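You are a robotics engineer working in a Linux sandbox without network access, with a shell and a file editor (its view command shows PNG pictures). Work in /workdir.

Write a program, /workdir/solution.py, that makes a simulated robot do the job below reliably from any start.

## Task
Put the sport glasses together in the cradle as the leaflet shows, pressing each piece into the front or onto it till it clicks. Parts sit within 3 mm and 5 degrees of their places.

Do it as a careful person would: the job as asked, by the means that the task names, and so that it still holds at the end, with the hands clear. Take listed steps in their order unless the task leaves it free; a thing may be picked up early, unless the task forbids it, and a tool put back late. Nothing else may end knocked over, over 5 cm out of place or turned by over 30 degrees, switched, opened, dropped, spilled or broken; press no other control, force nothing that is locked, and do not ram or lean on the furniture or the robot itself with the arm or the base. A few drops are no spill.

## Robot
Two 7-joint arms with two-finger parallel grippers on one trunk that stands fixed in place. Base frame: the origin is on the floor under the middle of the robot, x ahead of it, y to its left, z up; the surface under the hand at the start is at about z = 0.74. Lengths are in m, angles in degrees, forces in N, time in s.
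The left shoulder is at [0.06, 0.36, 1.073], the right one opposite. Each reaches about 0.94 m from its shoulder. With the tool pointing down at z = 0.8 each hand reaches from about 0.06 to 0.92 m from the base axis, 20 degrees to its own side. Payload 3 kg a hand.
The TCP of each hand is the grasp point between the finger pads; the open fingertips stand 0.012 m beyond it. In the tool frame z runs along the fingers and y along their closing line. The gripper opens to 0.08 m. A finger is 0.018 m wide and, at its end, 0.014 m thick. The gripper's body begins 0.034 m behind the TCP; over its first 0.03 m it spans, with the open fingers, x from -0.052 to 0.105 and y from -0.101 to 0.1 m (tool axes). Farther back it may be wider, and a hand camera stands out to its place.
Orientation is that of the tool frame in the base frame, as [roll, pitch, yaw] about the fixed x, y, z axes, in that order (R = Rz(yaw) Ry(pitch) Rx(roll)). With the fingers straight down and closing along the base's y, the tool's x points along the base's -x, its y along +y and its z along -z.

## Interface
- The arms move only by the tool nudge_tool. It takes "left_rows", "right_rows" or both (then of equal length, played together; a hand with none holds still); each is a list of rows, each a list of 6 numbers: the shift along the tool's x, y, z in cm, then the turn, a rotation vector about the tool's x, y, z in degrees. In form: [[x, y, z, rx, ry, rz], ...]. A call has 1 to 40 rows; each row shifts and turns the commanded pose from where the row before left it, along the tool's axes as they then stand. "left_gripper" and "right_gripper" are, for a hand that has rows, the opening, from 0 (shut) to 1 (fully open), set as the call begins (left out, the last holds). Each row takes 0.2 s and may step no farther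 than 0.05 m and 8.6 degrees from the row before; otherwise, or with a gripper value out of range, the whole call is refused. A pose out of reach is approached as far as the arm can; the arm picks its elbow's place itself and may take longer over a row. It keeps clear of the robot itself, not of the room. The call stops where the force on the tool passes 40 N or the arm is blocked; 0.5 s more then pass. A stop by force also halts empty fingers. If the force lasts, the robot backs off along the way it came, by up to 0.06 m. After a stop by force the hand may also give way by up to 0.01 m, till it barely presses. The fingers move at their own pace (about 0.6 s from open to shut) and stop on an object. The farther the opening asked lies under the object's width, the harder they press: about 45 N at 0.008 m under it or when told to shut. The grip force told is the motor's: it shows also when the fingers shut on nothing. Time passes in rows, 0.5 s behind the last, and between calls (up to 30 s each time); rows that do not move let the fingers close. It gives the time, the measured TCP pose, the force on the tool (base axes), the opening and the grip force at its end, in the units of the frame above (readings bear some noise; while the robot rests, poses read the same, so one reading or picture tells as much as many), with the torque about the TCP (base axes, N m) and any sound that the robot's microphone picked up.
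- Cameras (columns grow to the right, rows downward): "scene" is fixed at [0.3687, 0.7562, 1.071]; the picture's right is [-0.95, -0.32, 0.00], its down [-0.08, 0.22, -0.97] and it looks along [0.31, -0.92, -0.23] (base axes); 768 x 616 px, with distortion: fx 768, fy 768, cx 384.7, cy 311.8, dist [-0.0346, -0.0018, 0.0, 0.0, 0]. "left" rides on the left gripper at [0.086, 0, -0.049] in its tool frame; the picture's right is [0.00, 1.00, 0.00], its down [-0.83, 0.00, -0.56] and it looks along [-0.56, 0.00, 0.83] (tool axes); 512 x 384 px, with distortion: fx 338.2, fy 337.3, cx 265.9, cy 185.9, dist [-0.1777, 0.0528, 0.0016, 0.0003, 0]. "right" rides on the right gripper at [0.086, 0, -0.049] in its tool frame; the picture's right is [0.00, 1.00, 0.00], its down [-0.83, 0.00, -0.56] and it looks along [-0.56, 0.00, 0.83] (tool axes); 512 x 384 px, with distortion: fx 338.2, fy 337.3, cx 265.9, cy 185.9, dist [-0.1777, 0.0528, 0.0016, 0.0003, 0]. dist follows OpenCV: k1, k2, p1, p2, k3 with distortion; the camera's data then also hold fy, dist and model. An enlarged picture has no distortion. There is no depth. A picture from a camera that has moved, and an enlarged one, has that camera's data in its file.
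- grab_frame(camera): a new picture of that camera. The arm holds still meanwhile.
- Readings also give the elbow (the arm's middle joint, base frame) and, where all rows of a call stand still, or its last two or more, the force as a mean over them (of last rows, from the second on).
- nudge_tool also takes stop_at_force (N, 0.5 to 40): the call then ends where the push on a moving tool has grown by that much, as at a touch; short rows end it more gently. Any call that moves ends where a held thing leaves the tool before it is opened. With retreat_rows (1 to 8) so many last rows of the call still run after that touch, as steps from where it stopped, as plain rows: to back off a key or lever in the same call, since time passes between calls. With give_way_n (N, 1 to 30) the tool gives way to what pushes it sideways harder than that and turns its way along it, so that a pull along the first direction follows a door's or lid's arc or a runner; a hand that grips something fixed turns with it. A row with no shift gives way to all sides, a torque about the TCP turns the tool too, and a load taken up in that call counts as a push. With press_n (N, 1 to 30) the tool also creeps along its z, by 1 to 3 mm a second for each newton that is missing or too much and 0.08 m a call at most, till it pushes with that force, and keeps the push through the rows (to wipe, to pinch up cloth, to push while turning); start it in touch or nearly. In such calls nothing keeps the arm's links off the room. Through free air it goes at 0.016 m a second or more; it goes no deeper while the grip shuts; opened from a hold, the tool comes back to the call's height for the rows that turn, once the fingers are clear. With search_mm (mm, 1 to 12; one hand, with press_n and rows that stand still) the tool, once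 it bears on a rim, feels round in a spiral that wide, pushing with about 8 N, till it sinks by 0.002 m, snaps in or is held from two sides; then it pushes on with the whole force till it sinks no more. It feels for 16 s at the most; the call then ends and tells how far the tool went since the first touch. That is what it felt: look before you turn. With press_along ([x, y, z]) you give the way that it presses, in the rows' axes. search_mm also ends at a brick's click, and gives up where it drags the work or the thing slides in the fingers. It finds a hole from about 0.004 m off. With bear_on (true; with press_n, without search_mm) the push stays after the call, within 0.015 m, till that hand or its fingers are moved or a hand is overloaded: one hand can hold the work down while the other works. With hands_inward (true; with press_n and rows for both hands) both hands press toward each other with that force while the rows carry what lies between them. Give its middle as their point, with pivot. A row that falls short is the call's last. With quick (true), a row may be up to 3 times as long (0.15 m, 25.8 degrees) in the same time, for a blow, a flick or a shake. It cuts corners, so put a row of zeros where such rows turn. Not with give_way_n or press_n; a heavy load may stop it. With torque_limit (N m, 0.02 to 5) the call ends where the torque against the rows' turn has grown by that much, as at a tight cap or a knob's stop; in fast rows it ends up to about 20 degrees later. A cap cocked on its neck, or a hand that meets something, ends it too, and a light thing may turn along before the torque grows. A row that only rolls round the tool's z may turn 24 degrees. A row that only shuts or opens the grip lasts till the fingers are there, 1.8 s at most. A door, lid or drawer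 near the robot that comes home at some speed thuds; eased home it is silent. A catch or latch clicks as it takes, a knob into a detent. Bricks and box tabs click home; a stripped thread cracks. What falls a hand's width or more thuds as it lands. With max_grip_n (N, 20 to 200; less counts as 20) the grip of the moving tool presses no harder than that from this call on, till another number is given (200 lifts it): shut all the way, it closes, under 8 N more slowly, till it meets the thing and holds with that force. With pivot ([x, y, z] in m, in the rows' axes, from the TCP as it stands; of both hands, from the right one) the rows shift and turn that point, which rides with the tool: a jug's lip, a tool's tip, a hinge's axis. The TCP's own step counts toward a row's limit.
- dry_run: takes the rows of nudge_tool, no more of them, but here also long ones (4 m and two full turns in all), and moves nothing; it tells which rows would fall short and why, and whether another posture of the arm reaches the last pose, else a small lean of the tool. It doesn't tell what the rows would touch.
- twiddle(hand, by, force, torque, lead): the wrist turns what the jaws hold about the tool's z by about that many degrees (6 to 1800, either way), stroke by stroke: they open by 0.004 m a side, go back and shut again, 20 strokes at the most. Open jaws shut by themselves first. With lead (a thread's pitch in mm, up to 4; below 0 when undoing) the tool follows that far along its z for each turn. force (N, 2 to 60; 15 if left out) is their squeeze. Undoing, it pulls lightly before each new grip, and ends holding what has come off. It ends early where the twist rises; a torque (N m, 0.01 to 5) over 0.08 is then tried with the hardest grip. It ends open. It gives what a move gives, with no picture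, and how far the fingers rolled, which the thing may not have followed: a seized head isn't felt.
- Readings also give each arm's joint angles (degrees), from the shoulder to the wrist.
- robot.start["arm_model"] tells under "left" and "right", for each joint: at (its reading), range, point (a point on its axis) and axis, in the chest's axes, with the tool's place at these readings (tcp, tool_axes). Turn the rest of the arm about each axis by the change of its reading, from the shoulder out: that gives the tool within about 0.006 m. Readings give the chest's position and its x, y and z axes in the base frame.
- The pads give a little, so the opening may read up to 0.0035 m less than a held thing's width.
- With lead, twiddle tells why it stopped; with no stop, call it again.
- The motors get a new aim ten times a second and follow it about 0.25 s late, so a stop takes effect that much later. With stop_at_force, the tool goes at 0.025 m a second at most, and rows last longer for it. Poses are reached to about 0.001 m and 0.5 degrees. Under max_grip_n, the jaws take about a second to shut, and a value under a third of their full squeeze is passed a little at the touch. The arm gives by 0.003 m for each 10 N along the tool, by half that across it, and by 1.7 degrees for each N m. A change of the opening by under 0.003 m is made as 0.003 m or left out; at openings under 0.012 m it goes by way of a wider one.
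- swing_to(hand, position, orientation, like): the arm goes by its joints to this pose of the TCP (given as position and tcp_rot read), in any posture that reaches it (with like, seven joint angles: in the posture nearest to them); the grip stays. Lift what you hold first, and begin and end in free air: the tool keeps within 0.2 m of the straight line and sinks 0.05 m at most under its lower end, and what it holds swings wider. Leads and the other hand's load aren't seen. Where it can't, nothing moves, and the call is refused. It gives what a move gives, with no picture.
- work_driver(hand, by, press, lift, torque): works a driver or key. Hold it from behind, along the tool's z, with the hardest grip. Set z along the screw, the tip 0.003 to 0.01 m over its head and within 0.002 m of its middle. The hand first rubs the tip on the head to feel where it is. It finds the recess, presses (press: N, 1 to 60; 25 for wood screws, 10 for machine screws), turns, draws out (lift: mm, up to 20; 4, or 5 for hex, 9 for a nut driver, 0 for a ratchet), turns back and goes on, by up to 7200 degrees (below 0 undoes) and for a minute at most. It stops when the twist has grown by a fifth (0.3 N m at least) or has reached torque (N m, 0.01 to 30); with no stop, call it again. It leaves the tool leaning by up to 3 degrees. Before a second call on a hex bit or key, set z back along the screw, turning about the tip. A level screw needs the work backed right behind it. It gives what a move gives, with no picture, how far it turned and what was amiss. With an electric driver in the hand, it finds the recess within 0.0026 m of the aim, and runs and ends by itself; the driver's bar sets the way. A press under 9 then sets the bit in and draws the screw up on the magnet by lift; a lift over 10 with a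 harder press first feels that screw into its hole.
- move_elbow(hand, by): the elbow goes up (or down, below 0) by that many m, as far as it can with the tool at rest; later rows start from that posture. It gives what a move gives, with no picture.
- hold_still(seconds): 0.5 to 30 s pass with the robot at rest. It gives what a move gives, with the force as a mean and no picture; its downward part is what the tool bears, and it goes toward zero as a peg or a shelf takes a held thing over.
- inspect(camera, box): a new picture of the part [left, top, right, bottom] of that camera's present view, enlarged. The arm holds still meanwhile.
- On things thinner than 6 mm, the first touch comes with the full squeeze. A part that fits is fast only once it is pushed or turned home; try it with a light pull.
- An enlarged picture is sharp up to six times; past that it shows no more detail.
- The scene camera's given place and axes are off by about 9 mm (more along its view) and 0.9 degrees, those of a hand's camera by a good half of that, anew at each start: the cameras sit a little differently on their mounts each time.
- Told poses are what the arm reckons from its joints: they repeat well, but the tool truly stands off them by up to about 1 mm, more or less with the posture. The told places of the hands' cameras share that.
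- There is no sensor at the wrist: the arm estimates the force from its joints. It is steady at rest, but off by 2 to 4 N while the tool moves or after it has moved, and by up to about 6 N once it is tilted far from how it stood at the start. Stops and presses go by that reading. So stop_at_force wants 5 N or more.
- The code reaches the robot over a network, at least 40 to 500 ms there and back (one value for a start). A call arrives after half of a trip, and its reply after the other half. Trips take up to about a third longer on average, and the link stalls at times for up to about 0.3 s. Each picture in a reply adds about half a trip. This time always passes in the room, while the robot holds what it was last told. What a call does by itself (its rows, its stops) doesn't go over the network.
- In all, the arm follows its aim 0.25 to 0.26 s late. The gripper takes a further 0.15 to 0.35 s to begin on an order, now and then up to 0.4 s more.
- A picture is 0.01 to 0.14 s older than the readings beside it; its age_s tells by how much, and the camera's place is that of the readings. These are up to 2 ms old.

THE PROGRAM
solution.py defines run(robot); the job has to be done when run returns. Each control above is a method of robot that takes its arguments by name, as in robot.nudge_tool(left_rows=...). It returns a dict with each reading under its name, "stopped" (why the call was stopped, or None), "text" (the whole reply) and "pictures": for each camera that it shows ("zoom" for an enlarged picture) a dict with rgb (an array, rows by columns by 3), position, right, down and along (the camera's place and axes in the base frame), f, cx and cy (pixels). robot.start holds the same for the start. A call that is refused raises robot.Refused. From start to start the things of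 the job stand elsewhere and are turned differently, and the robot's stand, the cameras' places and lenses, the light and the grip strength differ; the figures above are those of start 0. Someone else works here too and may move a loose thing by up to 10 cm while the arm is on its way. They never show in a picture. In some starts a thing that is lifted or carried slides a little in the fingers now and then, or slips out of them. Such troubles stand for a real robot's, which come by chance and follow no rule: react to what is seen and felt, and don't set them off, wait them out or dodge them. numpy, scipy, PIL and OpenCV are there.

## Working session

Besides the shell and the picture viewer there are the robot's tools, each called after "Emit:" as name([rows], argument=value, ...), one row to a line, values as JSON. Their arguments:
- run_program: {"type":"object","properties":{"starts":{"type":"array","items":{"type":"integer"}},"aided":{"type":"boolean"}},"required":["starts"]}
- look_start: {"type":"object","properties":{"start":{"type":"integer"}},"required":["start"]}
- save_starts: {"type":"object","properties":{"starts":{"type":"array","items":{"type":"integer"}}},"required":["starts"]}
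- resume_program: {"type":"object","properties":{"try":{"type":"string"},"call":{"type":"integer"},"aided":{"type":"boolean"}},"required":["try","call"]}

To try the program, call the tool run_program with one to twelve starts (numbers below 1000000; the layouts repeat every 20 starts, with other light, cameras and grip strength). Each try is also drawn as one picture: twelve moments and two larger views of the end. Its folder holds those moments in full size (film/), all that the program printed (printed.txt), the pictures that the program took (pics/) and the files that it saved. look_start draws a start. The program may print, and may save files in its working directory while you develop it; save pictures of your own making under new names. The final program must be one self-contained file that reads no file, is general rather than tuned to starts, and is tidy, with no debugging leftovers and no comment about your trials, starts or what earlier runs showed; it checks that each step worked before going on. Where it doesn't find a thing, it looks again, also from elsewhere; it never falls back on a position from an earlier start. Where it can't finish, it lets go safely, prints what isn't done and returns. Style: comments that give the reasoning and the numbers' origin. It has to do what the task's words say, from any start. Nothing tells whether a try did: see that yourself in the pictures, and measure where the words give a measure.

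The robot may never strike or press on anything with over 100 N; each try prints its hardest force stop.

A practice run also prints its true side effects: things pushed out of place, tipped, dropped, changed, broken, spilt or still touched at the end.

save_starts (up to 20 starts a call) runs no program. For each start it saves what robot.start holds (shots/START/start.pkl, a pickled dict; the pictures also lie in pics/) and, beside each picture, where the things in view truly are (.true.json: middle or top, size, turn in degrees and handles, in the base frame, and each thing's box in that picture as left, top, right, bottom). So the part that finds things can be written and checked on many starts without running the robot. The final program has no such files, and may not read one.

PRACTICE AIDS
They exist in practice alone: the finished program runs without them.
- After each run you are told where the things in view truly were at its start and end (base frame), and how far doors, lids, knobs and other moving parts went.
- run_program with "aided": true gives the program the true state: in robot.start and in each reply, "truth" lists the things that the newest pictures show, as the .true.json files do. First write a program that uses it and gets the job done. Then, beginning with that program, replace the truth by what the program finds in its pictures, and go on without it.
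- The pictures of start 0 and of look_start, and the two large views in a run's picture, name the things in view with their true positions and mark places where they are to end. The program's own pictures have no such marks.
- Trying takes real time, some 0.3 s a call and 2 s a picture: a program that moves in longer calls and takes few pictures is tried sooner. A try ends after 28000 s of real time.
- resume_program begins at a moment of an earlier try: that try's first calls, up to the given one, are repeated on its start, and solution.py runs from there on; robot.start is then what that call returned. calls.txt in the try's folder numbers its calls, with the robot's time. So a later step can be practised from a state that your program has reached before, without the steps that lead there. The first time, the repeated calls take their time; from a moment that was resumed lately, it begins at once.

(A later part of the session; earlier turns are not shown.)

Emit:
run_program(starts=[400,401,402,403,404,405,406,407,408,409,410,411])

```text
start 400: the program ran to its end; ended at 1805 s after 979 calls; force stops 0; side effects: none; picture: runs/035_start400/film.png
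truly, at the start (base frame, m): frame front middle [0.803, 0.202, 0.767], turned -95.0 degrees; left mirror lens middle [0.685, 0.182, 0.764], turned -95.0 degrees; nose pad middle [0.807, 0.079, 0.753], turned 4.0 degrees; brow pad middle [0.59, -0.014, 0.753], turned 122.0 degrees; side shield middle [0.684, -0.19, 0.772], turned -95.0 degrees; left sport temple middle [0.763, -0.19, 0.816], turned -95.0 degrees; ear grip middle [0.651, -0.124, 0.753], turned -94.0 degrees; right mirror lens middle [0.692, 0.267, 0.764], turned -95.0 degrees; nose pad middle [0.846, 0.034, 0.744], turned -35.0 degrees; brow pad middle [0.607, 0.231, 0.753], turned -109.0 degrees; side shield middle [0.691, -0.104, 0.772], turned -95.0 degrees; right sport temple middle [0.77, -0.116, 0.816], turned -95.0 degrees; ear grip middle [0.529, -0.219, 0.751], turned -95.0 degrees; brown mailer left inner wall middle [0.603, -0.276, 0.741], turned to 0.0 degrees (shut 90.0, open 0.0); brown mailer left front ear middle [0.508, -0.346, 0.741], turned to -0.0 degrees (shut 90.0, open 0.0); brown mailer left wall top middle [0.6, -0.31, 0.741], turned to 0.0 degrees (shut 90.0, open 0.0)
truly, at the end (base frame, m): frame front middle [0.694, 0.038, 0.769], turned -96.0 degrees; left mirror lens middle [0.688, 0.001, 0.766], turned -96.0 degrees; nose pad middle [0.691, 0.049, 0.774], turned 84.0 degrees; brow pad middle [0.714, 0.002, 0.774], turned -97.0 degrees; side shield middle [0.68, -0.032, 0.789], turned -97.0 degrees; left sport temple middle [0.702, -0.031, 0.833], turned -95.0 degrees; ear grip middle [0.711, 0.1, 0.889], turned 84.0 degrees; right mirror lens middle [0.695, 0.075, 0.766], turned -96.0 degrees; nose pad middle [0.688, 0.027, 0.774], turned 85.0 degrees; brow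 pad middle [0.721, 0.069, 0.774], turned -96.0 degrees; side shield middle [0.694, 0.109, 0.789], turned -96.0 degrees; right sport temple middle [0.716, 0.104, 0.833], turned -97.0 degrees; ear grip middle [0.698, -0.027, 0.889], turned -95.0 degrees
truly, parts that move: brown mailer left inner wall turns from 90 (shut) to 0 (open) degrees: 0 at the start, 0 to 0 on the way, 0 at the end; brown mailer left front ear turns from 90 (shut) to 0 (open) degrees: -0 at the start, -0 to -0 on the way, -0 at the end; brown mailer left wall top turns from 90 (shut) to 0 (open) degrees: 0 at the start, 0 to 0 on the way, 0 at the end; brown mailer left back ear turns from 90 (shut) to 0 (open) degrees: 0 at the start, 0 to 0 on the way, 0 at the end; brown mailer left lid wing turns from 90 (shut) to 0 (open) degrees: 0 at the start, 0 to 0 on the way, 0 at the end

start 401: the program ran to its end; ended at 1837 s after 976 calls; force stops 0; side effects: none; picture: runs/035_start401/film.png
truly, at the start (base frame, m): frame front middle [0.812, 0.248, 0.767], turned -92.0 degrees; left mirror lens middle [0.695, 0.222, 0.764], turned -92.0 degrees; nose pad middle [0.522, 0.306, 0.753], turned -151.0 degrees; brow pad middle [0.627, -0.001, 0.753], turned -39.0 degrees; side shield middle [0.713, -0.15, 0.772], turned -92.0 degrees; left sport temple middle [0.793, -0.146, 0.816], turned -92.0 degrees; ear grip middle [0.533, -0.126, 0.753], turned 82.0 degrees; right mirror lens middle [0.697, 0.306, 0.764], turned -92.0 degrees; nose pad middle [0.5, 0.082, 0.745], turned 161.0 degrees; brow pad middle [0.613, 0.133, 0.753], turned 94.0 degrees; side shield middle [0.716, -0.064, 0.772], turned -92.0 degrees; right sport temple middle [0.795, -0.072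, 0.816], turned -92.0 degrees; ear grip middle [0.487, -0.076, 0.744], turned -102.0 degrees; brown mailer left inner wall middle [0.637, -0.24, 0.741], turned to 0.0 degrees (shut 90.0, open 0.0); brown mailer left wall top middle [0.636, -0.275, 0.741], turned to 0.0 degrees (shut 90.0, open 0.0); brown mailer left front ear middle [0.546, -0.316, 0.741], turned to -0.0 degrees (shut 90.0, open 0.0)
truly, at the end (base frame, m): frame front middle [0.711, 0.078, 0.769], turned -92.0 degrees; left mirror lens middle [0.706, 0.041, 0.766], turned -93.0 degrees; nose pad middle [0.705, 0.067, 0.774], turned 88.0 degrees; brow pad middle [0.733, 0.043, 0.774], turned -92.0 degrees; side shield middle [0.7, 0.008, 0.789], turned -92.0 degrees; left sport temple middle [0.722, 0.01, 0.833], turned -92.0 degrees; ear grip middle [0.719, 0.014, 0.889], turned -93.0 degrees; right mirror lens middle [0.709, 0.115, 0.766], turned -92.0 degrees; nose pad middle [0.706, 0.089, 0.774], turned -93.0 degrees; brow pad middle [0.735, 0.111, 0.774], turned 87.0 degrees; side shield middle [0.706, 0.149, 0.789], turned -92.0 degrees; right sport temple middle [0.728, 0.145, 0.833], turned -92.0 degrees; ear grip middle [0.724, 0.141, 0.889], turned 88.0 degrees
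truly, parts that move: brown mailer left inner wall turns from 90 (shut) to 0 (open) degrees: 0 at the start, 0 to 0 on the way, 0 at the end; brown mailer left wall top turns from 90 (shut) to 0 (open) degrees: 0 at the start, 0 to 0 on the way, 0 at the end; brown mailer left front ear turns from 90 (shut) to 0 (open) degrees: -0 at the start, -0 to -0 on the way, -0 at the end; brown mailer left lid wing turns from 90 (shut) to 0 (open) degrees: 0 at the start, 0 to 0 on the way, 0 at the end; brown mailer left back ear turns from 90 (shut) to 0 (open) degrees: 0 at the start, 0 to 0 on the way, 0 at the end; brown mailer lid turns from 90 (shut) to 0 (open) degrees: -0 at the start, -0 to -0 on the way, -0 at the end
Trying again: the right arm fell short
Trying again: the brow pad is not where it was

start 402: the program ran to its end; ended at 1619 s after 906 calls; force stops 0; side effects: none; picture: runs/035_start402/film.png
truly, at the start (base frame, m): frame front middle [0.791, 0.183, 0.767], turned -97.0 degrees; left mirror lens middle [0.673, 0.168, 0.764], turned -97.0 degrees; nose pad middle [0.549, -0.048, 0.753], turned -24.0 degrees; brow pad middle [0.482, -0.112, 0.753], turned 178.0 degrees; side shield middle [0.659, -0.204, 0.772], turned -97.0 degrees; left sport temple middle [0.738, -0.207, 0.816], turned -97.0 degrees; ear grip middle [0.781, -0.156, 0.753], turned 75.0 degrees; right mirror lens middle [0.683, 0.252, 0.764], turned -97.0 degrees; nose pad middle [0.699, 0.205, 0.753], turned 21.0 degrees; brow pad middle [0.481, 0.0, 0.753], turned -81.0 degrees; side shield middle [0.669, -0.118, 0.772], turned -97.0 degrees; right sport temple middle [0.747, -0.133, 0.816], turned -97.0 degrees; ear grip middle [0.571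, -0.136, 0.753], turned -128.0 degrees; glasses job board middle [0.647, 0.027, 0.754], turned -97.0 degrees; glazing cradle middle [0.672, 0.024, 0.759], turned -97.0 degrees; brown mailer left front ear middle [0.477, -0.354, 0.741], turned to -0.0 degrees (shut 90.0, open 0.0)
truly, at the end (base frame, m): frame front middle [0.677, 0.025, 0.769], turned -97.0 degrees; left mirror lens middle [0.669, -0.012, 0.766], turned -97.0 degrees; nose pad middle [0.67, 0.014, 0.774], turned 84.0 degrees; brow pad middle [0.704, 0.055, 0.774], turned -98.0 degrees; side shield middle [0.66, -0.045, 0.789], turned -98.0 degrees; left sport temple middle [0.683, -0.044, 0.833], turned -96.0 degrees; ear grip middle [0.679, -0.04, 0.889], turned -96.0 degrees; right mirror lens middle [0.678, 0.062, 0.766], turned -97.0 degrees; nose pad middle [0.673, 0.036, 0.774], turned 83.0 degrees; brow pad middle [0.696, -0.012, 0.774], turned -97.0 degrees; side shield middle [0.678, 0.096, 0.789], turned -98.0 degrees; right sport temple middle [0.7, 0.09, 0.833], turned -98.0 degrees; ear grip middle [0.695, 0.086, 0.889], turned 84.0 degrees
truly, parts that move: brown mailer left front ear turns from 90 (shut) to 0 (open) degrees: -0 at the start, -0 to -0 on the way, -0 at the end; brown mailer left inner wall turns from 90 (shut) to 0 (open) degrees: 0 at the start, 0 to 0 on the way, 0 at the end; brown mailer left wall top turns from 90 (shut) to 0 (open) degrees: 0 at the start, 0 to 0 on the way, 0 at the end; brown mailer left lid wing turns from 90 (shut) to 0 (open) degrees: 0 at the start, 0 to 0 on the way, 0 at the end; brown mailer left back ear turns from 90 (shut) to 0 (open) degrees: 0 at the start, 0 to 0 on the way, 0 at the end

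start 403: the program ran to its end; ended at 1652 s after 959 calls; force stops 0; side effects: none; picture: runs/035_start403/film.png
truly, at the start (base frame, m): frame front middle [0.691, 0.15, 0.767], turned -93.0 degrees; left mirror lens middle [0.573, 0.127, 0.764], turned -93.0 degrees; nose pad middle [0.502, -0.067, 0.753], turned -35.0 degrees; brow pad middle [0.462, -0.011, 0.753], turned -68.0 degrees; side shield middle [0.581, -0.245, 0.772], turned -93.0 degrees; left sport temple middle [0.661, -0.244, 0.816], turned -93.0 degrees; ear grip middle [0.405, -0.098, 0.753], turned -53.0 degrees; right mirror lens middle [0.578, 0.212, 0.764], turned -93.0 degrees; nose pad middle [0.639, 0.255, 0.744], turned -121.0 degrees; brow pad middle [0.696, -0.118, 0.753], turned -64.0 degrees; side shield middle [0.586, -0.159, 0.772], turned -93.0 degrees; right sport temple middle [0.665, -0.169, 0.816], turned -93.0 degrees; ear grip middle [0.639, -0.333, 0.744], turned 71.0 degrees; brown mailer left inner wall middle [0.502, -0.333, 0.741], turned to 0.0 degrees (shut 90.0, open 0.0); brown mailer left wall top middle [0.5, -0.367, 0.741], turned to 0.0 degrees (shut 90.0, open 0.0); brown mailer left outer wall middle [0.498, -0.402, 0.741], turned to -0.0 degrees (shut 90.0, open 0.0)
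truly, at the end (base frame, m): frame front middle [0.585, -0.017, 0.769], turned -94.0 degrees; left mirror lens middle [0.579, -0.054, 0.766], turned -94.0 degrees; nose pad middle [0.581, -0.006, 0.774], turned 86.0 degrees; brow pad middle [0.606, -0.052, 0.774], turned -94.0 degrees; side shield middle [0.573, -0.087, 0.789], turned -94.0 degrees; left sport temple middle [0.595, -0.085, 0.833], turned -94.0 degrees; ear grip middle [0.591, -0.081, 0.889], turned -94.0 degrees; right mirror lens middle [0.584, 0.02, 0.766], turned -94.0 degrees; nose pad middle [0.579, -0.028, 0.774], turned 86.0 degrees; brow pad middle [0.61, 0.015, 0.774], turned -94.0 degrees; side shield middle [0.582, 0.054, 0.789], turned -93.0 degrees; right sport temple middle [0.604, 0.05, 0.833], turned -94.0 degrees; ear grip middle [0.6, 0.046, 0.889], turned 87.0 degrees
truly, parts that move: brown mailer left inner wall turns from 90 (shut) to 0 (open) degrees: 0 at the start, 0 to 0 on the way, 0 at the end; brown mailer left wall top turns from 90 (shut) to 0 (open) degrees: 0 at the start, 0 to 0 on the way, 0 at the end; brown mailer left outer wall turns from 90 (shut) to 0 (open) degrees: -0 at the start, -0 to -0 on the way, -0 at the end; left temple of the red display sunglasses turns from 88 (shut) to 0 (open) degrees: 88.1 at the start, 88.1 to 88.1 on the way, 88.1 at the end; brown mailer left back ear turns from 90 (shut) to 0 (open) degrees: 0 at the start, 0 to 0 on the way, 0 at the end; brown mailer left lid wing turns from 90 (shut) to 0 (open) degrees: 0 at the start, 0 to 0 on the way, 0 at the end; brown mailer lid turns from 90 (shut) to 0 (open) degrees: -0 at the start, -0 to -0 on the way, -0 at the end
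Trying again: the ear grip is not where it was

start 404: the program ran to its end; ended at 1678 s after 1007 calls; force stops 0; side effects: none; picture: runs/035_start404/film.png
truly, at the start (base frame, m): frame front middle [0.636, 0.267, 0.767], turned -92.0 degrees; left mirror lens middle [0.519, 0.241, 0.764], turned -92.0 degrees; nose pad middle [0.685, 0.001, 0.744], turned -84.0 degrees; brow pad middle [0.416, -0.212, 0.746], turned -154.0 degrees; side shield middle [0.539, -0.13, 0.772], turned -92.0 degrees; left sport temple middle [0.618, -0.127, 0.816], turned -92.0 degrees; ear grip middle [0.325, -0.02, 0.744], turned -88.0 degrees; right mirror lens middle [0.522, 0.326, 0.764], turned -92.0 degrees; nose pad middle [0.371, 0.054, 0.753], turned -32.0 degrees; brow pad middle [0.619, -0.022, 0.753], turned -3.0 degrees; side shield middle [0.541, -0.044, 0.772], turned -92.0 degrees; right sport temple middle [0.62, -0.052, 0.816], turned -92.0 degrees; ear grip middle [0.622, -0.182, 0.749], turned -92.0 degrees; brown mailer left back ear middle [0.472, -0.299, 0.741], turned to 0.0 degrees (shut 90.0, open 0.0); brown mailer left lid wing middle [0.561, -0.277, 0.741], turned to 0.0 degrees (shut 90.0, open 0.0); brown mailer left wall top middle [0.373, -0.289, 0.741], turned to 0.0 degrees (shut 90.0, open 0.0)
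truly, at the end (base frame, m): frame front middle [0.538, 0.098, 0.769], turned -92.0 degrees; left mirror lens middle [0.533, 0.061, 0.766], turned -92.0 degrees; nose pad middle [0.532, 0.088, 0.774], turned 87.0 degrees; brow pad middle [0.559, 0.063, 0.774], turned -92.0 degrees; side shield middle [0.527, 0.028, 0.789], turned -93.0 degrees; left sport temple middle [0.549, 0.03, 0.833], turned -92.0 degrees; ear grip middle [0.551, 0.161, 0.889], turned 89.0 degrees; right mirror lens middle [0.536, 0.136, 0.766], turned -92.0 degrees; nose pad middle [0.533, 0.11, 0.774], turned -92.0 degrees; brow pad middle [0.562, 0.131, 0.774], turned -92.0 degrees; side shield middle [0.533, 0.169, 0.789], turned -93.0 degrees; right sport temple middle [0.555, 0.165, 0.833], turned -91.0 degrees; ear grip middle [0.545, 0.034, 0.889], turned -91.0 degrees
truly, parts that move: brown mailer left back ear turns from 90 (shut) to 0 (open) degrees: 0 at the start, 0 to 0 on the way, 0 at the end; brown mailer left lid wing turns from 90 (shut) to 0 (open) degrees: 0 at the start, 0 to 0 on the way, 0 at the end; brown mailer left wall top turns from 90 (shut) to 0 (open) degrees: 0 at the start, 0 to 0 on the way, -0 at the end; brown mailer left inner wall turns from 90 (shut) to 0 (open) degrees: 0 at the start, 0 to 0 on the way, 0 at the end; brown mailer tuck flap turns from 90 (shut) to 0 (open) degrees: -0 at the start, -0 to -0 on the way, -0 at the end; brown mailer lid turns from 90 (shut) to 0 (open) degrees: -0 at the start, -0 to -0 on the way, -0 at the end
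Trying again: the fingers met something over the nose pad

start 405: the program ran to its end; ended at 1600 s after 939 calls; force stops 0; side effects: none; picture: runs/035_start405/film.png
truly, at the start (base frame, m): frame front middle [0.738, 0.117, 0.767], turned -97.0 degrees; left mirror lens middle [0.62, 0.102, 0.764], turned -97.0 degrees; nose pad middle [0.754, -0.094, 0.753], turned 0.0 degrees; brow pad middle [0.699, -0.137, 0.753], turned -100.0 degrees; side shield middle [0.606, -0.27, 0.772], turned -97.0 degrees; left sport temple middle [0.685, -0.274, 0.816], turned -97.0 degrees; ear grip middle [0.538, 0.033, 0.753], turned 8.0 degrees; right mirror lens middle [0.63, 0.186, 0.764], turned -97.0 degrees; nose pad middle [0.574, 0.226, 0.753], turned 40.0 degrees; brow pad middle [0.516, -0.089, 0.753], turned -21.0 degrees; side shield middle [0.616, -0.184, 0.772], turned -97.0 degrees; right sport temple middle [0.694, -0.199, 0.816], turned -97.0 degrees; ear grip middle [0.722, -0.279, 0.753], turned 44.0 degrees; brown mailer left inner wall middle [0.522, -0.354, 0.741], turned to 0.0 degrees (shut 90.0, open 0.0); glazing cradle middle [0.619, -0.042, 0.759], turned -97.0 degrees; glasses job board middle [0.594, -0.039, 0.754], turned -97.0 degrees
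truly, at the end (base frame, m): frame front middle [0.624, -0.042, 0.769], turned -96.0 degrees; left mirror lens middle [0.617, -0.079, 0.766], turned -96.0 degrees; nose pad middle [0.618, -0.052, 0.774], turned -97.0 degrees; brow pad middle [0.651, -0.011, 0.774], turned -97.0 degrees; side shield middle [0.609, -0.111, 0.789], turned -97.0 degrees; left sport temple middle [0.631, -0.111, 0.833], turned -96.0 degrees; ear grip middle [0.641, 0.02, 0.889], turned 84.0 degrees; right mirror lens middle [0.625, -0.005, 0.766], turned -96.0 degrees; nose pad middle [0.62, -0.03, 0.774], turned 83.0 degrees; brow pad middle [0.643, -0.078, 0.774], turned -96.0 degrees; side shield middle [0.624, 0.029, 0.789], turned -96.0 degrees; right sport temple middle [0.646, 0.024, 0.833], turned -97.0 degrees; ear grip middle [0.627, -0.106, 0.889], turned -96.0 degrees
truly, parts that move: brown mailer left inner wall turns from 90 (shut) to 0 (open) degrees: 0 at the start, 0 to 0 on the way, 0 at the end; brown mailer left lid wing turns from 90 (shut) to 0 (open) degrees: 0 at the start, 0 to 0 on the way, 0 at the end; brown mailer left back ear turns from 90 (shut) to 0 (open) degrees: 0 at the start, 0 to 0 on the way, 0 at the end; brown mailer left wall top turns from 90 (shut) to 0 (open) degrees: 0 at the start, 0 to 0 on the way, 0 at the end

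start 406: the program ran to its end; ended at 1399 s after 842 calls; force stops 0; side effects: none; picture: runs/035_start406/film.png
truly, at the start (base frame, m): frame front middle [0.723, 0.263, 0.767], turned -91.0 degrees; left mirror lens middle [0.606, 0.236, 0.764], turned -91.0 degrees; nose pad middle [0.436, 0.211, 0.753], turned -3.0 degrees; brow pad middle [0.431, -0.175, 0.751], turned -49.0 degrees; side shield middle [0.627, -0.135, 0.772], turned -91.0 degrees; left sport temple middle [0.707, -0.132, 0.816], turned -91.0 degrees; ear grip middle [0.662, -0.128, 0.753], turned 71.0 degrees; right mirror lens middle [0.608, 0.321, 0.764], turned -91.0 degrees; nose pad middle [0.703, 0.095, 0.753], turned -33.0 degrees; brow pad middle [0.504, -0.162, 0.753], turned -172.0 degrees; side shield middle [0.629, -0.049, 0.772], turned -91.0 degrees; right sport temple middle [0.709, -0.057, 0.816], turned -91.0 degrees; ear grip middle [0.46, -0.018, 0.753], turned -74.0 degrees; glazing cradle middle [0.619, 0.093, 0.759], turned -91.0 degrees; glasses job board middle [0.594, 0.094, 0.754], turned -91.0 degrees; brown mailer left front ear middle [0.461, -0.302, 0.741], turned to -0.0 degrees (shut 90.0, open 0.0)
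truly, at the end (base frame, m): frame front middle [0.623, 0.093, 0.769], turned -91.0 degrees; left mirror lens middle [0.62, 0.056, 0.766], turned -91.0 degrees; nose pad middle [0.619, 0.104, 0.774], turned -91.0 degrees; brow pad middle [0.647, 0.127, 0.774], turned -91.0 degrees; side shield middle [0.614, 0.023, 0.789], turned -91.0 degrees; left sport temple middle [0.637, 0.025, 0.833], turned -92.0 degrees; ear grip middle [0.635, 0.156, 0.889], turned 89.0 degrees; right mirror lens middle [0.621, 0.13, 0.766], turned -91.0 degrees; nose pad middle [0.618, 0.082, 0.774], turned -91.0 degrees; brow pad middle [0.646, 0.059, 0.774], turned -92.0 degrees; side shield middle [0.618, 0.164, 0.789], turned -92.0 degrees; right sport temple middle [0.639, 0.16, 0.833], turned -91.0 degrees; ear grip middle [0.633, 0.029, 0.889], turned -92.0 degrees
truly, parts that move: brown mailer left front ear turns from 90 (shut) to 0 (open) degrees: -0 at the start, -0 to -0 on the way, -0 at the end; brown mailer left inner wall turns from 90 (shut) to 0 (open) degrees: 0 at the start, 0 to 0 on the way, 0 at the end; brown mailer left wall top turns from 90 (shut) to 0 (open) degrees: 0 at the start, 0 to 0 on the way, 0 at the end; brown mailer left outer wall turns from 90 (shut) to 0 (open) degrees: -0 at the start, -0 to -0 on the way, -0 at the end; brown mailer left back ear turns from 90 (shut) to 0 (open) degrees: 0 at the start, 0 to 0 on the way, 0 at the end; brown mailer left lid wing turns from 90 (shut) to 0 (open) degrees: 0 at the start, 0 to 0 on the way, 0 at the end

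start 407: the program ran to its end; ended at 1601 s after 905 calls; force stops 0; side effects: none; picture: runs/035_start407/film.png
truly, at the start (base frame, m): frame front middle [0.763, 0.226, 0.767], turned -85.0 degrees; left mirror lens middle [0.65, 0.186, 0.764], turned -85.0 degrees; nose pad middle [0.758, -0.034, 0.753], turned 19.0 degrees; brow pad middle [0.608, -0.119, 0.753], turned -122.0 degrees; side shield middle [0.712, -0.18, 0.772], turned -85.0 degrees; left sport temple middle [0.791, -0.168, 0.816], turned -85.0 degrees; ear grip middle [0.711, -0.158, 0.753], turned 127.0 degrees; right mirror lens middle [0.643, 0.271, 0.764], turned -85.0 degrees; nose pad middle [0.602, 0.013, 0.753], turned -23.0 degrees; brow pad middle [0.634, -0.313, 0.747], turned 164.0 degrees; side shield middle [0.705, -0.095, 0.772], turned -85.0 degrees; right sport temple middle [0.784, -0.093, 0.816], turned -85.0 degrees; ear grip middle [0.741, 0.086, 0.753], turned -53.0 degrees; brown mailer left inner wall middle [0.618, -0.319, 0.741], turned to 0.0 degrees (shut 90.0, open 0.0); brown mailer left wall top middle [0.619, -0.353, 0.741], turned to 0.0 degrees (shut 90.0, open 0.0); brown mailer left front ear middle [0.53, -0.398, 0.741], turned to -0.0 degrees (shut 90.0, open 0.0)
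truly, at the end (base frame, m): frame front middle [0.685, 0.045, 0.769], turned -86.0 degrees; left mirror lens middle [0.685, 0.008, 0.766], turned -86.0 degrees; nose pad middle [0.679, 0.056, 0.774], turned -86.0 degrees; brow pad middle [0.711, 0.013, 0.774], turned -86.0 degrees; side shield middle [0.683, -0.026, 0.789], turned -86.0 degrees; left sport temple middle [0.705, -0.021, 0.833], turned -85.0 degrees; ear grip middle [0.7, -0.017, 0.889], turned -85.0 degrees; right mirror lens middle [0.68, 0.082, 0.766], turned -86.0 degrees; nose pad middle [0.681, 0.034, 0.774], turned 95.0 degrees; brow pad middle [0.706, 0.081, 0.774], turned -86.0 degrees; side shield middle [0.672, 0.115, 0.789], turned -86.0 degrees; right sport temple middle [0.695, 0.114, 0.833], turned -85.0 degrees; ear grip middle [0.691, 0.11, 0.889], turned 95.0 degrees
truly, parts that move: brown mailer left inner wall turns from 90 (shut) to 0 (open) degrees: 0 at the start, 0 to 0 on the way, 0 at the end; brown mailer left wall top turns from 90 (shut) to 0 (open) degrees: 0 at the start, 0 to 0 on the way, -0 at the end; brown mailer left front ear turns from 90 (shut) to 0 (open) degrees: -0 at the start, -0 to -0 on the way, -0 at the end; brown mailer left outer wall turns from 90 (shut) to 0 (open) degrees: -0 at the start, -0 to -0 on the way, 0 at the end; brown mailer left back ear turns from 90 (shut) to 0 (open) degrees: 0 at the start, 0 to 0 on the way, 0 at the end

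start 408: the program ran to its end; ended at 1630 s after 1018 calls; force stops 0; side effects: none; picture: runs/035_start408/film.png
truly, at the start (base frame, m): frame front middle [0.706, 0.237, 0.767], turned -92.0 degrees; left mirror lens middle [0.589, 0.212, 0.764], turned -92.0 degrees; nose pad middle [0.509, -0.074, 0.753], turned -32.0 degrees; brow pad middle [0.502, 0.126, 0.753], turned 93.0 degrees; side shield middle [0.605, -0.16, 0.772], turned -92.0 degrees; left sport temple middle [0.684, -0.157, 0.816], turned -92.0 degrees; ear grip middle [0.782, -0.174, 0.744], turned -58.0 degrees; right mirror lens middle [0.592, 0.296, 0.764], turned -92.0 degrees; nose pad middle [0.595, 0.259, 0.753], turned 22.0 degrees; brow pad middle [0.712, -0.024, 0.753], turned 35.0 degrees; side shield middle [0.608, -0.074, 0.772], turned -92.0 degrees; right sport temple middle [0.687, -0.082, 0.816], turned -92.0 degrees; ear grip middle [0.698, 0.116, 0.753], turned -44.0 degrees; brown mailer left inner wall middle [0.528, -0.25, 0.741], turned to 0.0 degrees (shut 90.0, open 0.0); brown mailer left wall top middle [0.526, -0.284, 0.741], turned to 0.0 degrees (shut 90.0, open 0.0); brown mailer left outer wall middle [0.525, -0.319, 0.741], turned to -0.0 degrees (shut 90.0, open 0.0)
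truly, at the end (base frame, m): frame front middle [0.606, 0.069, 0.769], turned -93.0 degrees; left mirror lens middle [0.601, 0.032, 0.766], turned -93.0 degrees; nose pad middle [0.601, 0.058, 0.774], turned -94.0 degrees; brow pad middle [0.631, 0.102, 0.774], turned 87.0 degrees; side shield middle [0.595, -0.001, 0.789], turned -93.0 degrees; left sport temple middle [0.617, 0.001, 0.833], turned -93.0 degrees; ear grip middle [0.613, 0.005, 0.889], turned -92.0 degrees; right mirror lens middle [0.605, 0.106, 0.766], turned -93.0 degrees; nose pad middle [0.602, 0.08, 0.774], turned 88.0 degrees; brow pad middle [0.628, 0.034, 0.774], turned -93.0 degrees; side shield middle [0.603, 0.14, 0.789], turned -94.0 degrees; right sport temple middle [0.624, 0.136, 0.833], turned -92.0 degrees; ear grip middle [0.62, 0.132, 0.889], turned 88.0 degrees
truly, parts that move: brown mailer left inner wall turns from 90 (shut) to 0 (open) degrees: 0 at the start, 0 to 0 on the way, 0 at the end; brown mailer left wall top turns from 90 (shut) to 0 (open) degrees: 0 at the start, 0 to 0 on the way, 0 at the end; brown mailer left outer wall turns from 90 (shut) to 0 (open) degrees: -0 at the start, -0 to -0 on the way, -0 at the end; brown mailer left lid wing turns from 90 (shut) to 0 (open) degrees: 0 at the start, 0 to 0 on the way, 0 at the end; brown mailer left back ear turns from 90 (shut) to 0 (open) degrees: 0 at the start, 0 to 0 on the way, 0 at the end
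Trying again: the jaws missed the nose pad

start 409: the program ran to its end; ended at 1782 s after 961 calls; force stops 0; side effects: none; picture: runs/035_start409/film.png
truly, at the start (base frame, m): frame front middle [0.69, 0.118, 0.767], turned -94.0 degrees; left mirror lens middle [0.572, 0.098, 0.764], turned -94.0 degrees; nose pad middle [0.427, 0.058, 0.753], turned -5.0 degrees; brow pad middle [0.572, -0.242, 0.753], turned -172.0 degrees; side shield middle [0.572, -0.274, 0.772], turned -94.0 degrees; left sport temple middle [0.652, -0.275, 0.816], turned -94.0 degrees; ear grip middle [0.468, 0.053, 0.753], turned -75.0 degrees; right mirror lens middle [0.578, 0.182, 0.764], turned -94.0 degrees; nose pad middle [0.646, -0.019, 0.753], turned 13.0 degrees; brow pad middle [0.456, -0.241, 0.753], turned 28.0 degrees; side shield middle [0.579, -0.188, 0.772], turned -94.0 degrees; right sport temple middle [0.658, -0.2, 0.816], turned -94.0 degrees; ear grip middle [0.592, -0.352, 0.746], turned 54.0 degrees; glazing cradle middle [0.577, -0.046, 0.759], turned -94.0 degrees; glasses job board middle [0.552, -0.044, 0.754], turned -94.0 degrees; brown mailer left front ear middle [0.423, -0.42, 0.741], turned to -0.0 degrees (shut 90.0, open 0.0)
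truly, at the end (base frame, m): frame front middle [0.581, -0.046, 0.769], turned -94.0 degrees; left mirror lens middle [0.575, -0.083, 0.766], turned -95.0 degrees; nose pad middle [0.577, -0.035, 0.774], turned -94.0 degrees; brow pad middle [0.607, -0.014, 0.774], turned -94.0 degrees; side shield middle [0.568, -0.116, 0.789], turned -94.0 degrees; left sport temple middle [0.59, -0.115, 0.833], turned -94.0 degrees; ear grip middle [0.586, -0.111, 0.889], turned -95.0 degrees; right mirror lens middle [0.581, -0.009, 0.766], turned -94.0 degrees; nose pad middle [0.575, -0.057, 0.774], turned 86.0 degrees; brow pad middle [0.602, -0.082, 0.774], turned -94.0 degrees; side shield middle [0.579, 0.025, 0.789], turned -94.0 degrees; right sport temple middle [0.601, 0.02, 0.833], turned -95.0 degrees; ear grip middle [0.596, 0.016, 0.889], turned 86.0 degrees
truly, parts that move: brown mailer left front ear turns from 90 (shut) to 0 (open) degrees: -0 at the start, -0 to -0 on the way, -0 at the end; brown mailer left inner wall turns from 90 (shut) to 0 (open) degrees: 0 at the start, 0 to 0 on the way, -0 at the end; brown mailer left wall top turns from 90 (shut) to 0 (open) degrees: 0 at the start, 0 to 0 on the way, -0 at the end; brown mailer left outer wall turns from 90 (shut) to 0 (open) degrees: -0 at the start, -0 to -0 on the way, 0 at the end; brown mailer left back ear turns from 90 (shut) to 0 (open) degrees: 0 at the start, 0 to 0 on the way, 0 at the end

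start 410: the program ran to its end; ended at 1568 s after 928 calls; force stops 0; side effects: none; picture: runs/035_start410/film.png
truly, at the start (base frame, m): frame front middle [0.669, 0.131, 0.767], turned -94.0 degrees; left mirror lens middle [0.551, 0.109, 0.764], turned -94.0 degrees; nose pad middle [0.604, 0.162, 0.753], turned -35.0 degrees; brow pad middle [0.591, -0.362, 0.744], turned 37.0 degrees; side shield middle [0.556, -0.263, 0.772], turned -94.0 degrees; left sport temple middle [0.636, -0.262, 0.816], turned -94.0 degrees; ear grip middle [0.389, -0.319, 0.746], turned 95.0 degrees; right mirror lens middle [0.557, 0.194, 0.764], turned -94.0 degrees; nose pad middle [0.469, 0.078, 0.753], turned -37.0 degrees; brow pad middle [0.38, -0.172, 0.753], turned -119.0 degrees; side shield middle [0.562, -0.177, 0.772], turned -94.0 degrees; right sport temple middle [0.641, -0.188, 0.816], turned -94.0 degrees; ear grip middle [0.704, -0.169, 0.75], turned -1.0 degrees; glazing cradle middle [0.558, -0.034, 0.759], turned -94.0 degrees; glasses job board middle [0.533, -0.032, 0.754], turned -94.0 degrees; brown mailer left inner wall middle [0.426, -0.357, 0.741], turned to 0.0 degrees (shut 90.0, open 0.0)
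truly, at the end (base frame, m): frame front middle [0.561, -0.034, 0.769], turned -95.0 degrees; left mirror lens middle [0.556, -0.071, 0.766], turned -95.0 degrees; nose pad middle [0.556, -0.045, 0.774], turned -93.0 degrees; brow pad middle [0.582, -0.07, 0.774], turned -94.0 degrees; side shield middle [0.548, -0.104, 0.789], turned -93.0 degrees; left sport temple middle [0.57, -0.103, 0.833], turned -94.0 degrees; ear grip middle [0.577, 0.028, 0.889], turned 85.0 degrees; right mirror lens middle [0.562, 0.003, 0.766], turned -94.0 degrees; nose pad middle [0.557, -0.023, 0.774], turned -95.0 degrees; brow pad middle [0.587, -0.002, 0.774], turned -94.0 degrees; side shield middle [0.56, 0.037, 0.789], turned -95.0 degrees; right sport temple middle [0.581, 0.032, 0.833], turned -95.0 degrees; ear grip middle [0.567, -0.098, 0.889], turned -95.0 degrees
truly, parts that move: brown mailer left inner wall turns from 90 (shut) to 0 (open) degrees: 0 at the start, 0 to 0 on the way, 0 at the end; brown mailer left wall top turns from 90 (shut) to 0 (open) degrees: 0 at the start, 0 to 0 on the way, 0 at the end; brown mailer left lid wing turns from 90 (shut) to 0 (open) degrees: 0 at the start, 0 to 0 on the way, 0 at the end; brown mailer left back ear turns from 90 (shut) to 0 (open) degrees: 0 at the start, 0 to 0 on the way, 0 at the end; brown mailer lid turns from 90 (shut) to 0 (open) degrees: -0 at the start, -0 to -0 on the way, -0 at the end; brown mailer left outer wall turns from 90 (shut) to 0 (open) degrees: -0 at the start, -0 to -0 on the way, -0 at the end

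start 411: the program ran to its end; ended at 1559 s after 992 calls; force stops 0; side effects: none; picture: runs/035_start411/film.png
truly, at the start (base frame, m): frame front middle [0.803, 0.229, 0.767], turned -92.0 degrees; left mirror lens middle [0.686, 0.204, 0.764], turned -92.0 degrees; nose pad middle [0.536, 0.285, 0.753], turned 17.0 degrees; brow pad middle [0.782, -0.271, 0.744], turned -118.0 degrees; side shield middle [0.701, -0.167, 0.772], turned -92.0 degrees; left sport temple middle [0.78, -0.165, 0.816], turned -92.0 degrees; ear grip middle [0.821, 0.03, 0.753], turned -12.0 degrees; right mirror lens middle [0.689, 0.289, 0.764], turned -92.0 degrees; nose pad middle [0.782, 0.068, 0.753], turned 29.0 degrees; brow pad middle [0.837, -0.27, 0.744], turned 103.0 degrees; side shield middle [0.704, -0.081, 0.772], turned -92.0 degrees; right sport temple middle [0.783, -0.09, 0.816], turned -92.0 degrees; ear grip middle [0.631, 0.167, 0.753], turned 114.0 degrees; glazing cradle middle [0.696, 0.061, 0.759], turned -92.0 degrees; glasses job board middle [0.671, 0.062, 0.754], turned -92.0 degrees; brown mailer left front ear middle [0.532, -0.331, 0.741], turned to -0.0 degrees (shut 90.0, open 0.0)
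truly, at the end (base frame, m): frame front middle [0.702, 0.06, 0.769], turned -93.0 degrees; left mirror lens middle [0.697, 0.023, 0.766], turned -92.0 degrees; nose pad middle [0.697, 0.072, 0.774], turned 88.0 degrees; brow pad middle [0.723, 0.025, 0.774], turned -92.0 degrees; side shield middle [0.691, -0.01, 0.789], turned -93.0 degrees; left sport temple middle [0.713, -0.008, 0.833], turned -92.0 degrees; ear grip middle [0.715, 0.123, 0.889], turned 88.0 degrees; right mirror lens middle [0.701, 0.098, 0.766], turned -93.0 degrees; nose pad middle [0.696, 0.05, 0.774], turned -92.0 degrees; brow pad middle [0.727, 0.093, 0.774], turned -93.0 degrees; side shield middle [0.698, 0.131, 0.789], turned -93.0 degrees; right sport temple middle [0.719, 0.127, 0.833], turned -93.0 degrees; ear grip middle [0.709, -0.004, 0.889], turned -93.0 degrees
truly, parts that move: brown mailer left front ear turns from 90 (shut) to 0 (open) degrees: -0 at the start, -0 to -0 on the way, -0 at the end; brown mailer left inner wall turns from 90 (shut) to 0 (open) degrees: 0 at the start, 0 to 0 on the way, 0 at the end; brown mailer left lid wing turns from 90 (shut) to 0 (open) degrees: 0 at the start, 0 to 0 on the way, 0 at the end; brown mailer left back ear turns from 90 (shut) to 0 (open) degrees: 0 at the start, 0 to 0 on the way, 0 at the end; brown mailer lid turns from 90 (shut) to 0 (open) degrees: -0 at the start, -0 to -0 on the way, -0 at the end; brown mailer left wall top turns from 90 (shut) to 0 (open) degrees: 0 at the start, 0 to 0 on the way, 0 at the end
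```

```bash
cd /workdir; cat dev/judge27.py | tail -9; cat dev/incradle.py; cd dev; for s in 400 401 402 403 404 405 406 407 408 409 410 411; do OMP_NUM_THREADS=1 python3 incradle.py 035_start$s; done
```

```text
113:("757 81 640 57 644 142 652 -314 656 -228 731 -313 735 -238","654 -87 -93 649 -124 -93 649 -98 -93 676 -122 87 643 -157 -93 665 -155 -93 661 -151 -93 653 -50 -93 650 -76 -93 679 -54 87 650 -16 -94 672 -20 -93 668 -24 87"),
114:("736 294 623 256 616 340 680 -112 674 -26 759 -100 753 -26","657 114 -83 658 77 -83 651 125 97 676 151 96 658 43 -84 679 49 -83 675 52 -84 650 151 -84 653 103 97 684 83 -83 642 183 -84 664 183 -83 660 178 97")}
K=np.array([(-172.3,99.8),(-142.5,-16.3),(-227.5,-16.3),(228,13.7),(142,13.7),(222.2,93),(147.5,93)])@(1,1j)
S=np.array([s*u+1j*v for u,v in((37.2,-2.9),(11,-4.95),(34,23.3),(70.5,-7.4),(67.7,14.6),(63.6,10.6)) for s in(1,-1)])
for n,(a,b) in D.items():
    P=np.array(a.split(),float).reshape(-1,2)@(1,1j); E=np.array(b.split(),float).reshape(-1,3); Q=E[:,:2]@(1,1j)
    r=np.sum((P-P.mean())*np.conj(K-K.mean())); r/=abs(r); f=(Q[0]-P.mean())/r+K.mean()-3j
    q=(Q[1:]-Q[0])/np.exp(1j*np.radians(E[0,2])); d=abs(q[:,None]-S)
    print(n,'front off first place: u %.1f v %.1f yaw %.1f'%(f.real,f.imag,E[0,2]-np.degrees(np.angle(r))),'| pieces: worst %.1f mm, %.0f deg, seats used %d'%(d.min(1).max(),abs((E[1:,2]-E[0,2]+90)%180-90).max(),len(set(d.argmin(1)))))
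import glob,re,json,sys,cv2,numpy as np
G={}; exec(open('/workdir/dev/final_027.py').read(),G); globals().update({k:v for k,v in G.items() if k[0]!='_'})
sys.path.insert(0,'/workdir/dev'); import simplan
np.set_printoptions(precision=1,suppress=True)
for d in sorted(glob.glob('/workdir/runs/%s_*'%sys.argv[1])):
    f=max(glob.glob(d+'/pics/*_zoom.png'),key=lambda s:int(re.search(r'(\d+)_zoom',s).group(1)))
    j=json.load(open(f[:-3]+'json')); j['rgb']=cv2.imread(f)[:,:,::-1]
    K=simplan.kitpose(int(d.split('start')[1])%20)
    cam=inv(K)@pose_of(np.array(j['position'])*1000,Rotation.from_matrix(np.column_stack([j['right'],j['down'],j['along']])).as_matrix())
    v=View(j,cam,np.eye(4)); cradle,P=the_kit()
    C,s,_=max((fit([v],CRADLE,shift(*6*w),(8,8,8,1,1,3),8) for w in AROUND),key=lambda r:r[1])
    C,s,_=fit([v],CRADLE,C,(2,2,2,1,1,1),2)
    H=C@P[0].seat
    for p in P[3:]:
        for so in p.solids: v.hide(apply(H@p.seat,so),3)
    F,t,_=fit([v],P[0].outlines,H,(3,3,0,0,0,4),3); D=inv(H)@F
    print(d[-8:],'cradle share %.2f front share %.2f  front in cradle'%(s,t),D[:2,3],'yaw %.1f'%rotvec(D)[2])
```

View /workdir/runs/035_start401/film.png

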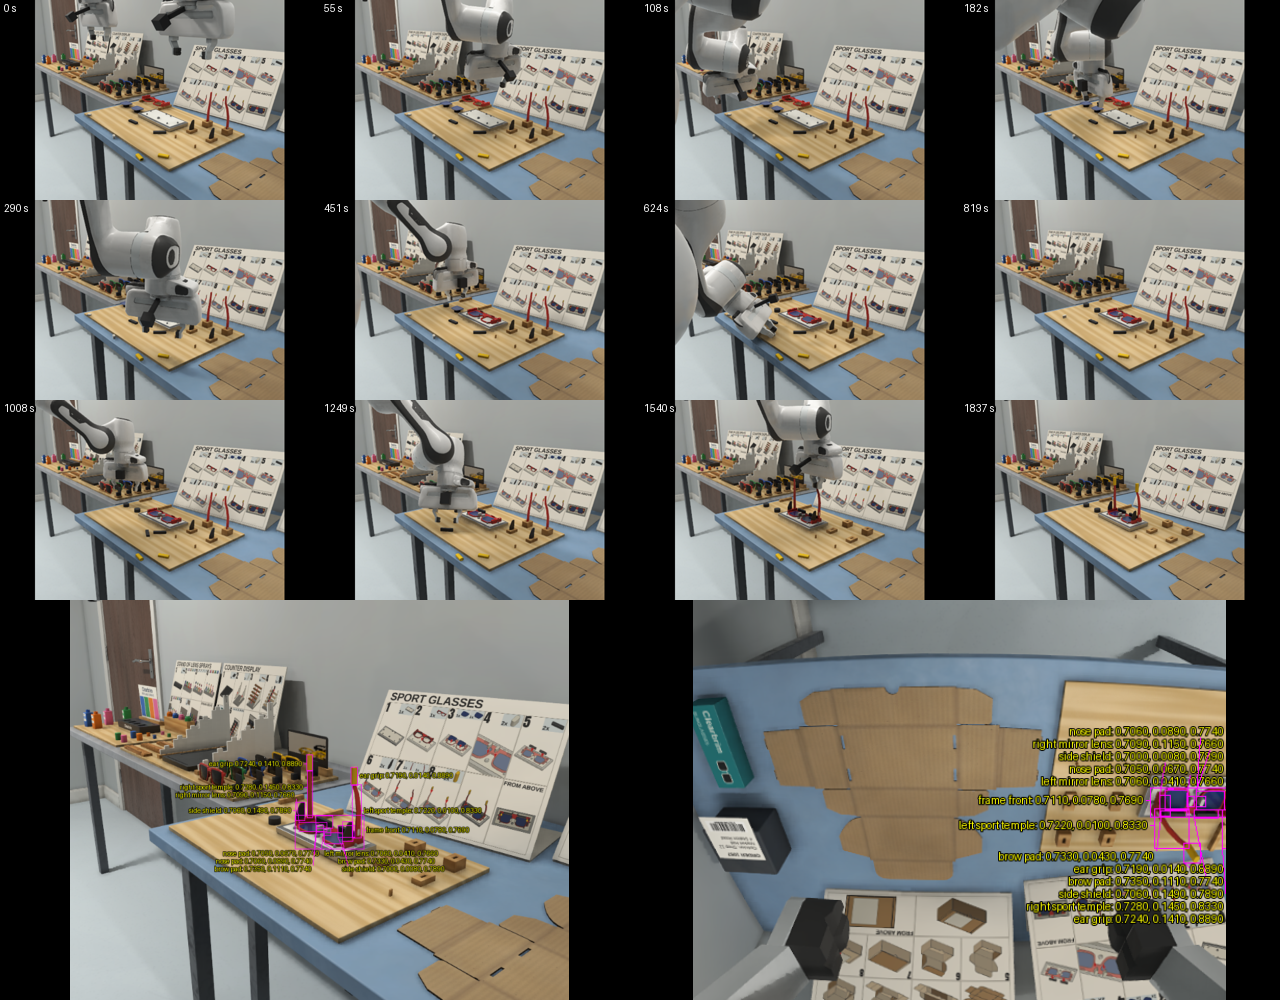

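```bash
cd /workdir/dev && export OMP_NUM_THREADS=1 && python3 incradle.py 035; cat > judge35.py <<'E'
import numpy as np
D={400:"694 38 -96 688 1 -96 691 49 84 714 2 -97 680 -32 -97 702 -31 -95 711 100 84 695 75 -96 688 27 85 721 69 -96 694 109 -96 716 104 -97 698 -27 -95",
401:"711 78 -92 706 41 -93 705 67 88 733 43 -92 700 8 -92 722 10 -92 719 14 -93 709 115 -92 706 89 -93 735 111 87 706 149 -92 728 145 -92 724 141 88",
402:"677 25 -97 669 -12 -97 670 14 84 704 55 -98 660 -45 -98 683 -44 -96 679 -40 -96 678 62 -97 673 36 83 696 -12 -97 678 96 -98 700 90 -98 695 86 84",
403:"585 -17 -94 579 -54 -94 581 -6 86 606 -52 -94 573 -87 -94 595 -85 -94 591 -81 -94 584 20 -94 579 -28 86 610 15 -94 582 54 -93 604 50 -94 600 46 87",
404:"538 98 -92 533 61 -92 532 88 87 559 63 -92 527 28 -93 549 30 -92 551 161 89 536 136 -92 533 110 -92 562 131 -92 533 169 -93 555 165 -91 545 34 -91",
405:"624 -42 -96 617 -79 -96 618 -52 -97 651 -11 -97 609 -111 -97 631 -111 -96 641 20 84 625 -5 -96 620 -30 83 643 -78 -96 624 29 -96 646 24 -97 627 -106 -96",
406:"623 93 -91 620 56 -91 619 104 -91 647 127 -91 614 23 -91 637 25 -92 635 156 89 621 130 -91 618 82 -91 646 59 -92 618 164 -92 639 160 -91 633 29 -92",
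407:"685 45 -86 685 8 -86 679 56 -86 711 13 -86 683 -26 -86 705 -21 -85 700 -17 -85 680 82 -86 681 34 95 706 81 -86 672 115 -86 695 114 -85 691 110 95",
408:"606 69 -93 601 32 -93 601 58 -94 631 102 87 595 -1 -93 617 1 -93 613 5 -92 605 106 -93 602 80 88 628 34 -93 603 140 -94 624 136 -92 620 132 88",
409:"581 -46 -94 575 -83 -95 577 -35 -94 607 -14 -94 568 -116 -94 590 -115 -94 586 -111 -95 581 -9 -94 575 -57 86 602 -82 -94 579 25 -94 601 20 -95 596 16 86",
410:"561 -34 -95 556 -71 -95 556 -45 -93 582 -70 -94 548 -104 -93 570 -103 -94 577 28 85 562 3 -94 557 -23 -95 587 -2 -94 560 37 -95 581 32 -95 567 -98 -95",
411:"702 60 -93 697 23 -92 697 72 88 723 25 -92 691 -10 -93 713 -8 -92 715 123 88 701 98 -93 696 50 -92 727 93 -93 698 131 -93 719 127 -93 709 -4 -93"}
S=np.array([s*u+1j*v for u,v in((37.2,-2.9),(11,-4.95),(34,23.3),(70.5,-7.4),(67.7,14.6),(63.6,10.6)) for s in(1,-1)])
for n,b in D.items():
    E=np.array(b.split(),float).reshape(-1,3); Q=E[:,:2]@(1,1j)
    q=(Q[1:]-Q[0])/np.exp(1j*np.radians(E[0,2])); d=abs(q[:,None]-S)
    print(n,'worst %.1f mm, %.0f deg, seats used %d'%(d.min(1).max(),abs((E[1:,2]-E[0,2]+90)%180-90).max(),len(set(d.argmin(1)))))
E
python3 judge35.py
```

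```text
start400 cradle share 0.79 front share 0.98  front in cradle [0.3 0.2] yaw -0.9
start401 cradle share 0.56 front share 0.89  front in cradle [1.2 1.2] yaw -0.3
start402 cradle share 0.70 front share 0.92  front in cradle [-0.7  0.4] yaw -0.2
start403 cradle share 0.38 front share 0.89  front in cradle [1.7 1.2] yaw -0.3
start404 cradle share 0.65 front share 0.92  front in cradle [0.3 0.6] yaw 0.1
start405 cradle share 0.80 front share 0.96  front in cradle [0.2 0.7] yaw 0.2
start406 cradle share 0.80 front share 0.96  front in cradle [-0.5  0.2] yaw 0.0
start407 cradle share 0.78 front share 1.00  front in cradle [0.2 0.8] yaw -0.0
start408 cradle share 0.75 front share 0.96  front in cradle [-0.6  0.6] yaw -0.5
start409 cradle share 0.72 front share 0.99  front in cradle [0.1 0.7] yaw -0.3
start410 cradle share 0.75 front share 0.98  front in cradle [-0.1  0.5] yaw -0.9
start411 cradle share 0.79 front share 0.99  front in cradle [-0.2  0.4] yaw -0.4
400 worst 1.0 mm, 1 deg, seats used 12
401 worst 1.2 mm, 1 deg, seats used 12
402 worst 1.4 mm, 1 deg, seats used 12
403 worst 0.8 mm, 1 deg, seats used 12
404 worst 1.4 mm, 1 deg, seats used 12
405 worst 1.0 mm, 1 deg, seats used 12
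406 worst 1.2 mm, 1 deg, seats used 12
407 worst 0.9 mm, 1 deg, seats used 12
408 worst 0.7 mm, 1 deg, seats used 12
409 worst 1.4 mm, 1 deg, seats used 12
410 worst 1.1 mm, 2 deg, seats used 12
411 worst 1.1 mm, 1 deg, seats used 12
```

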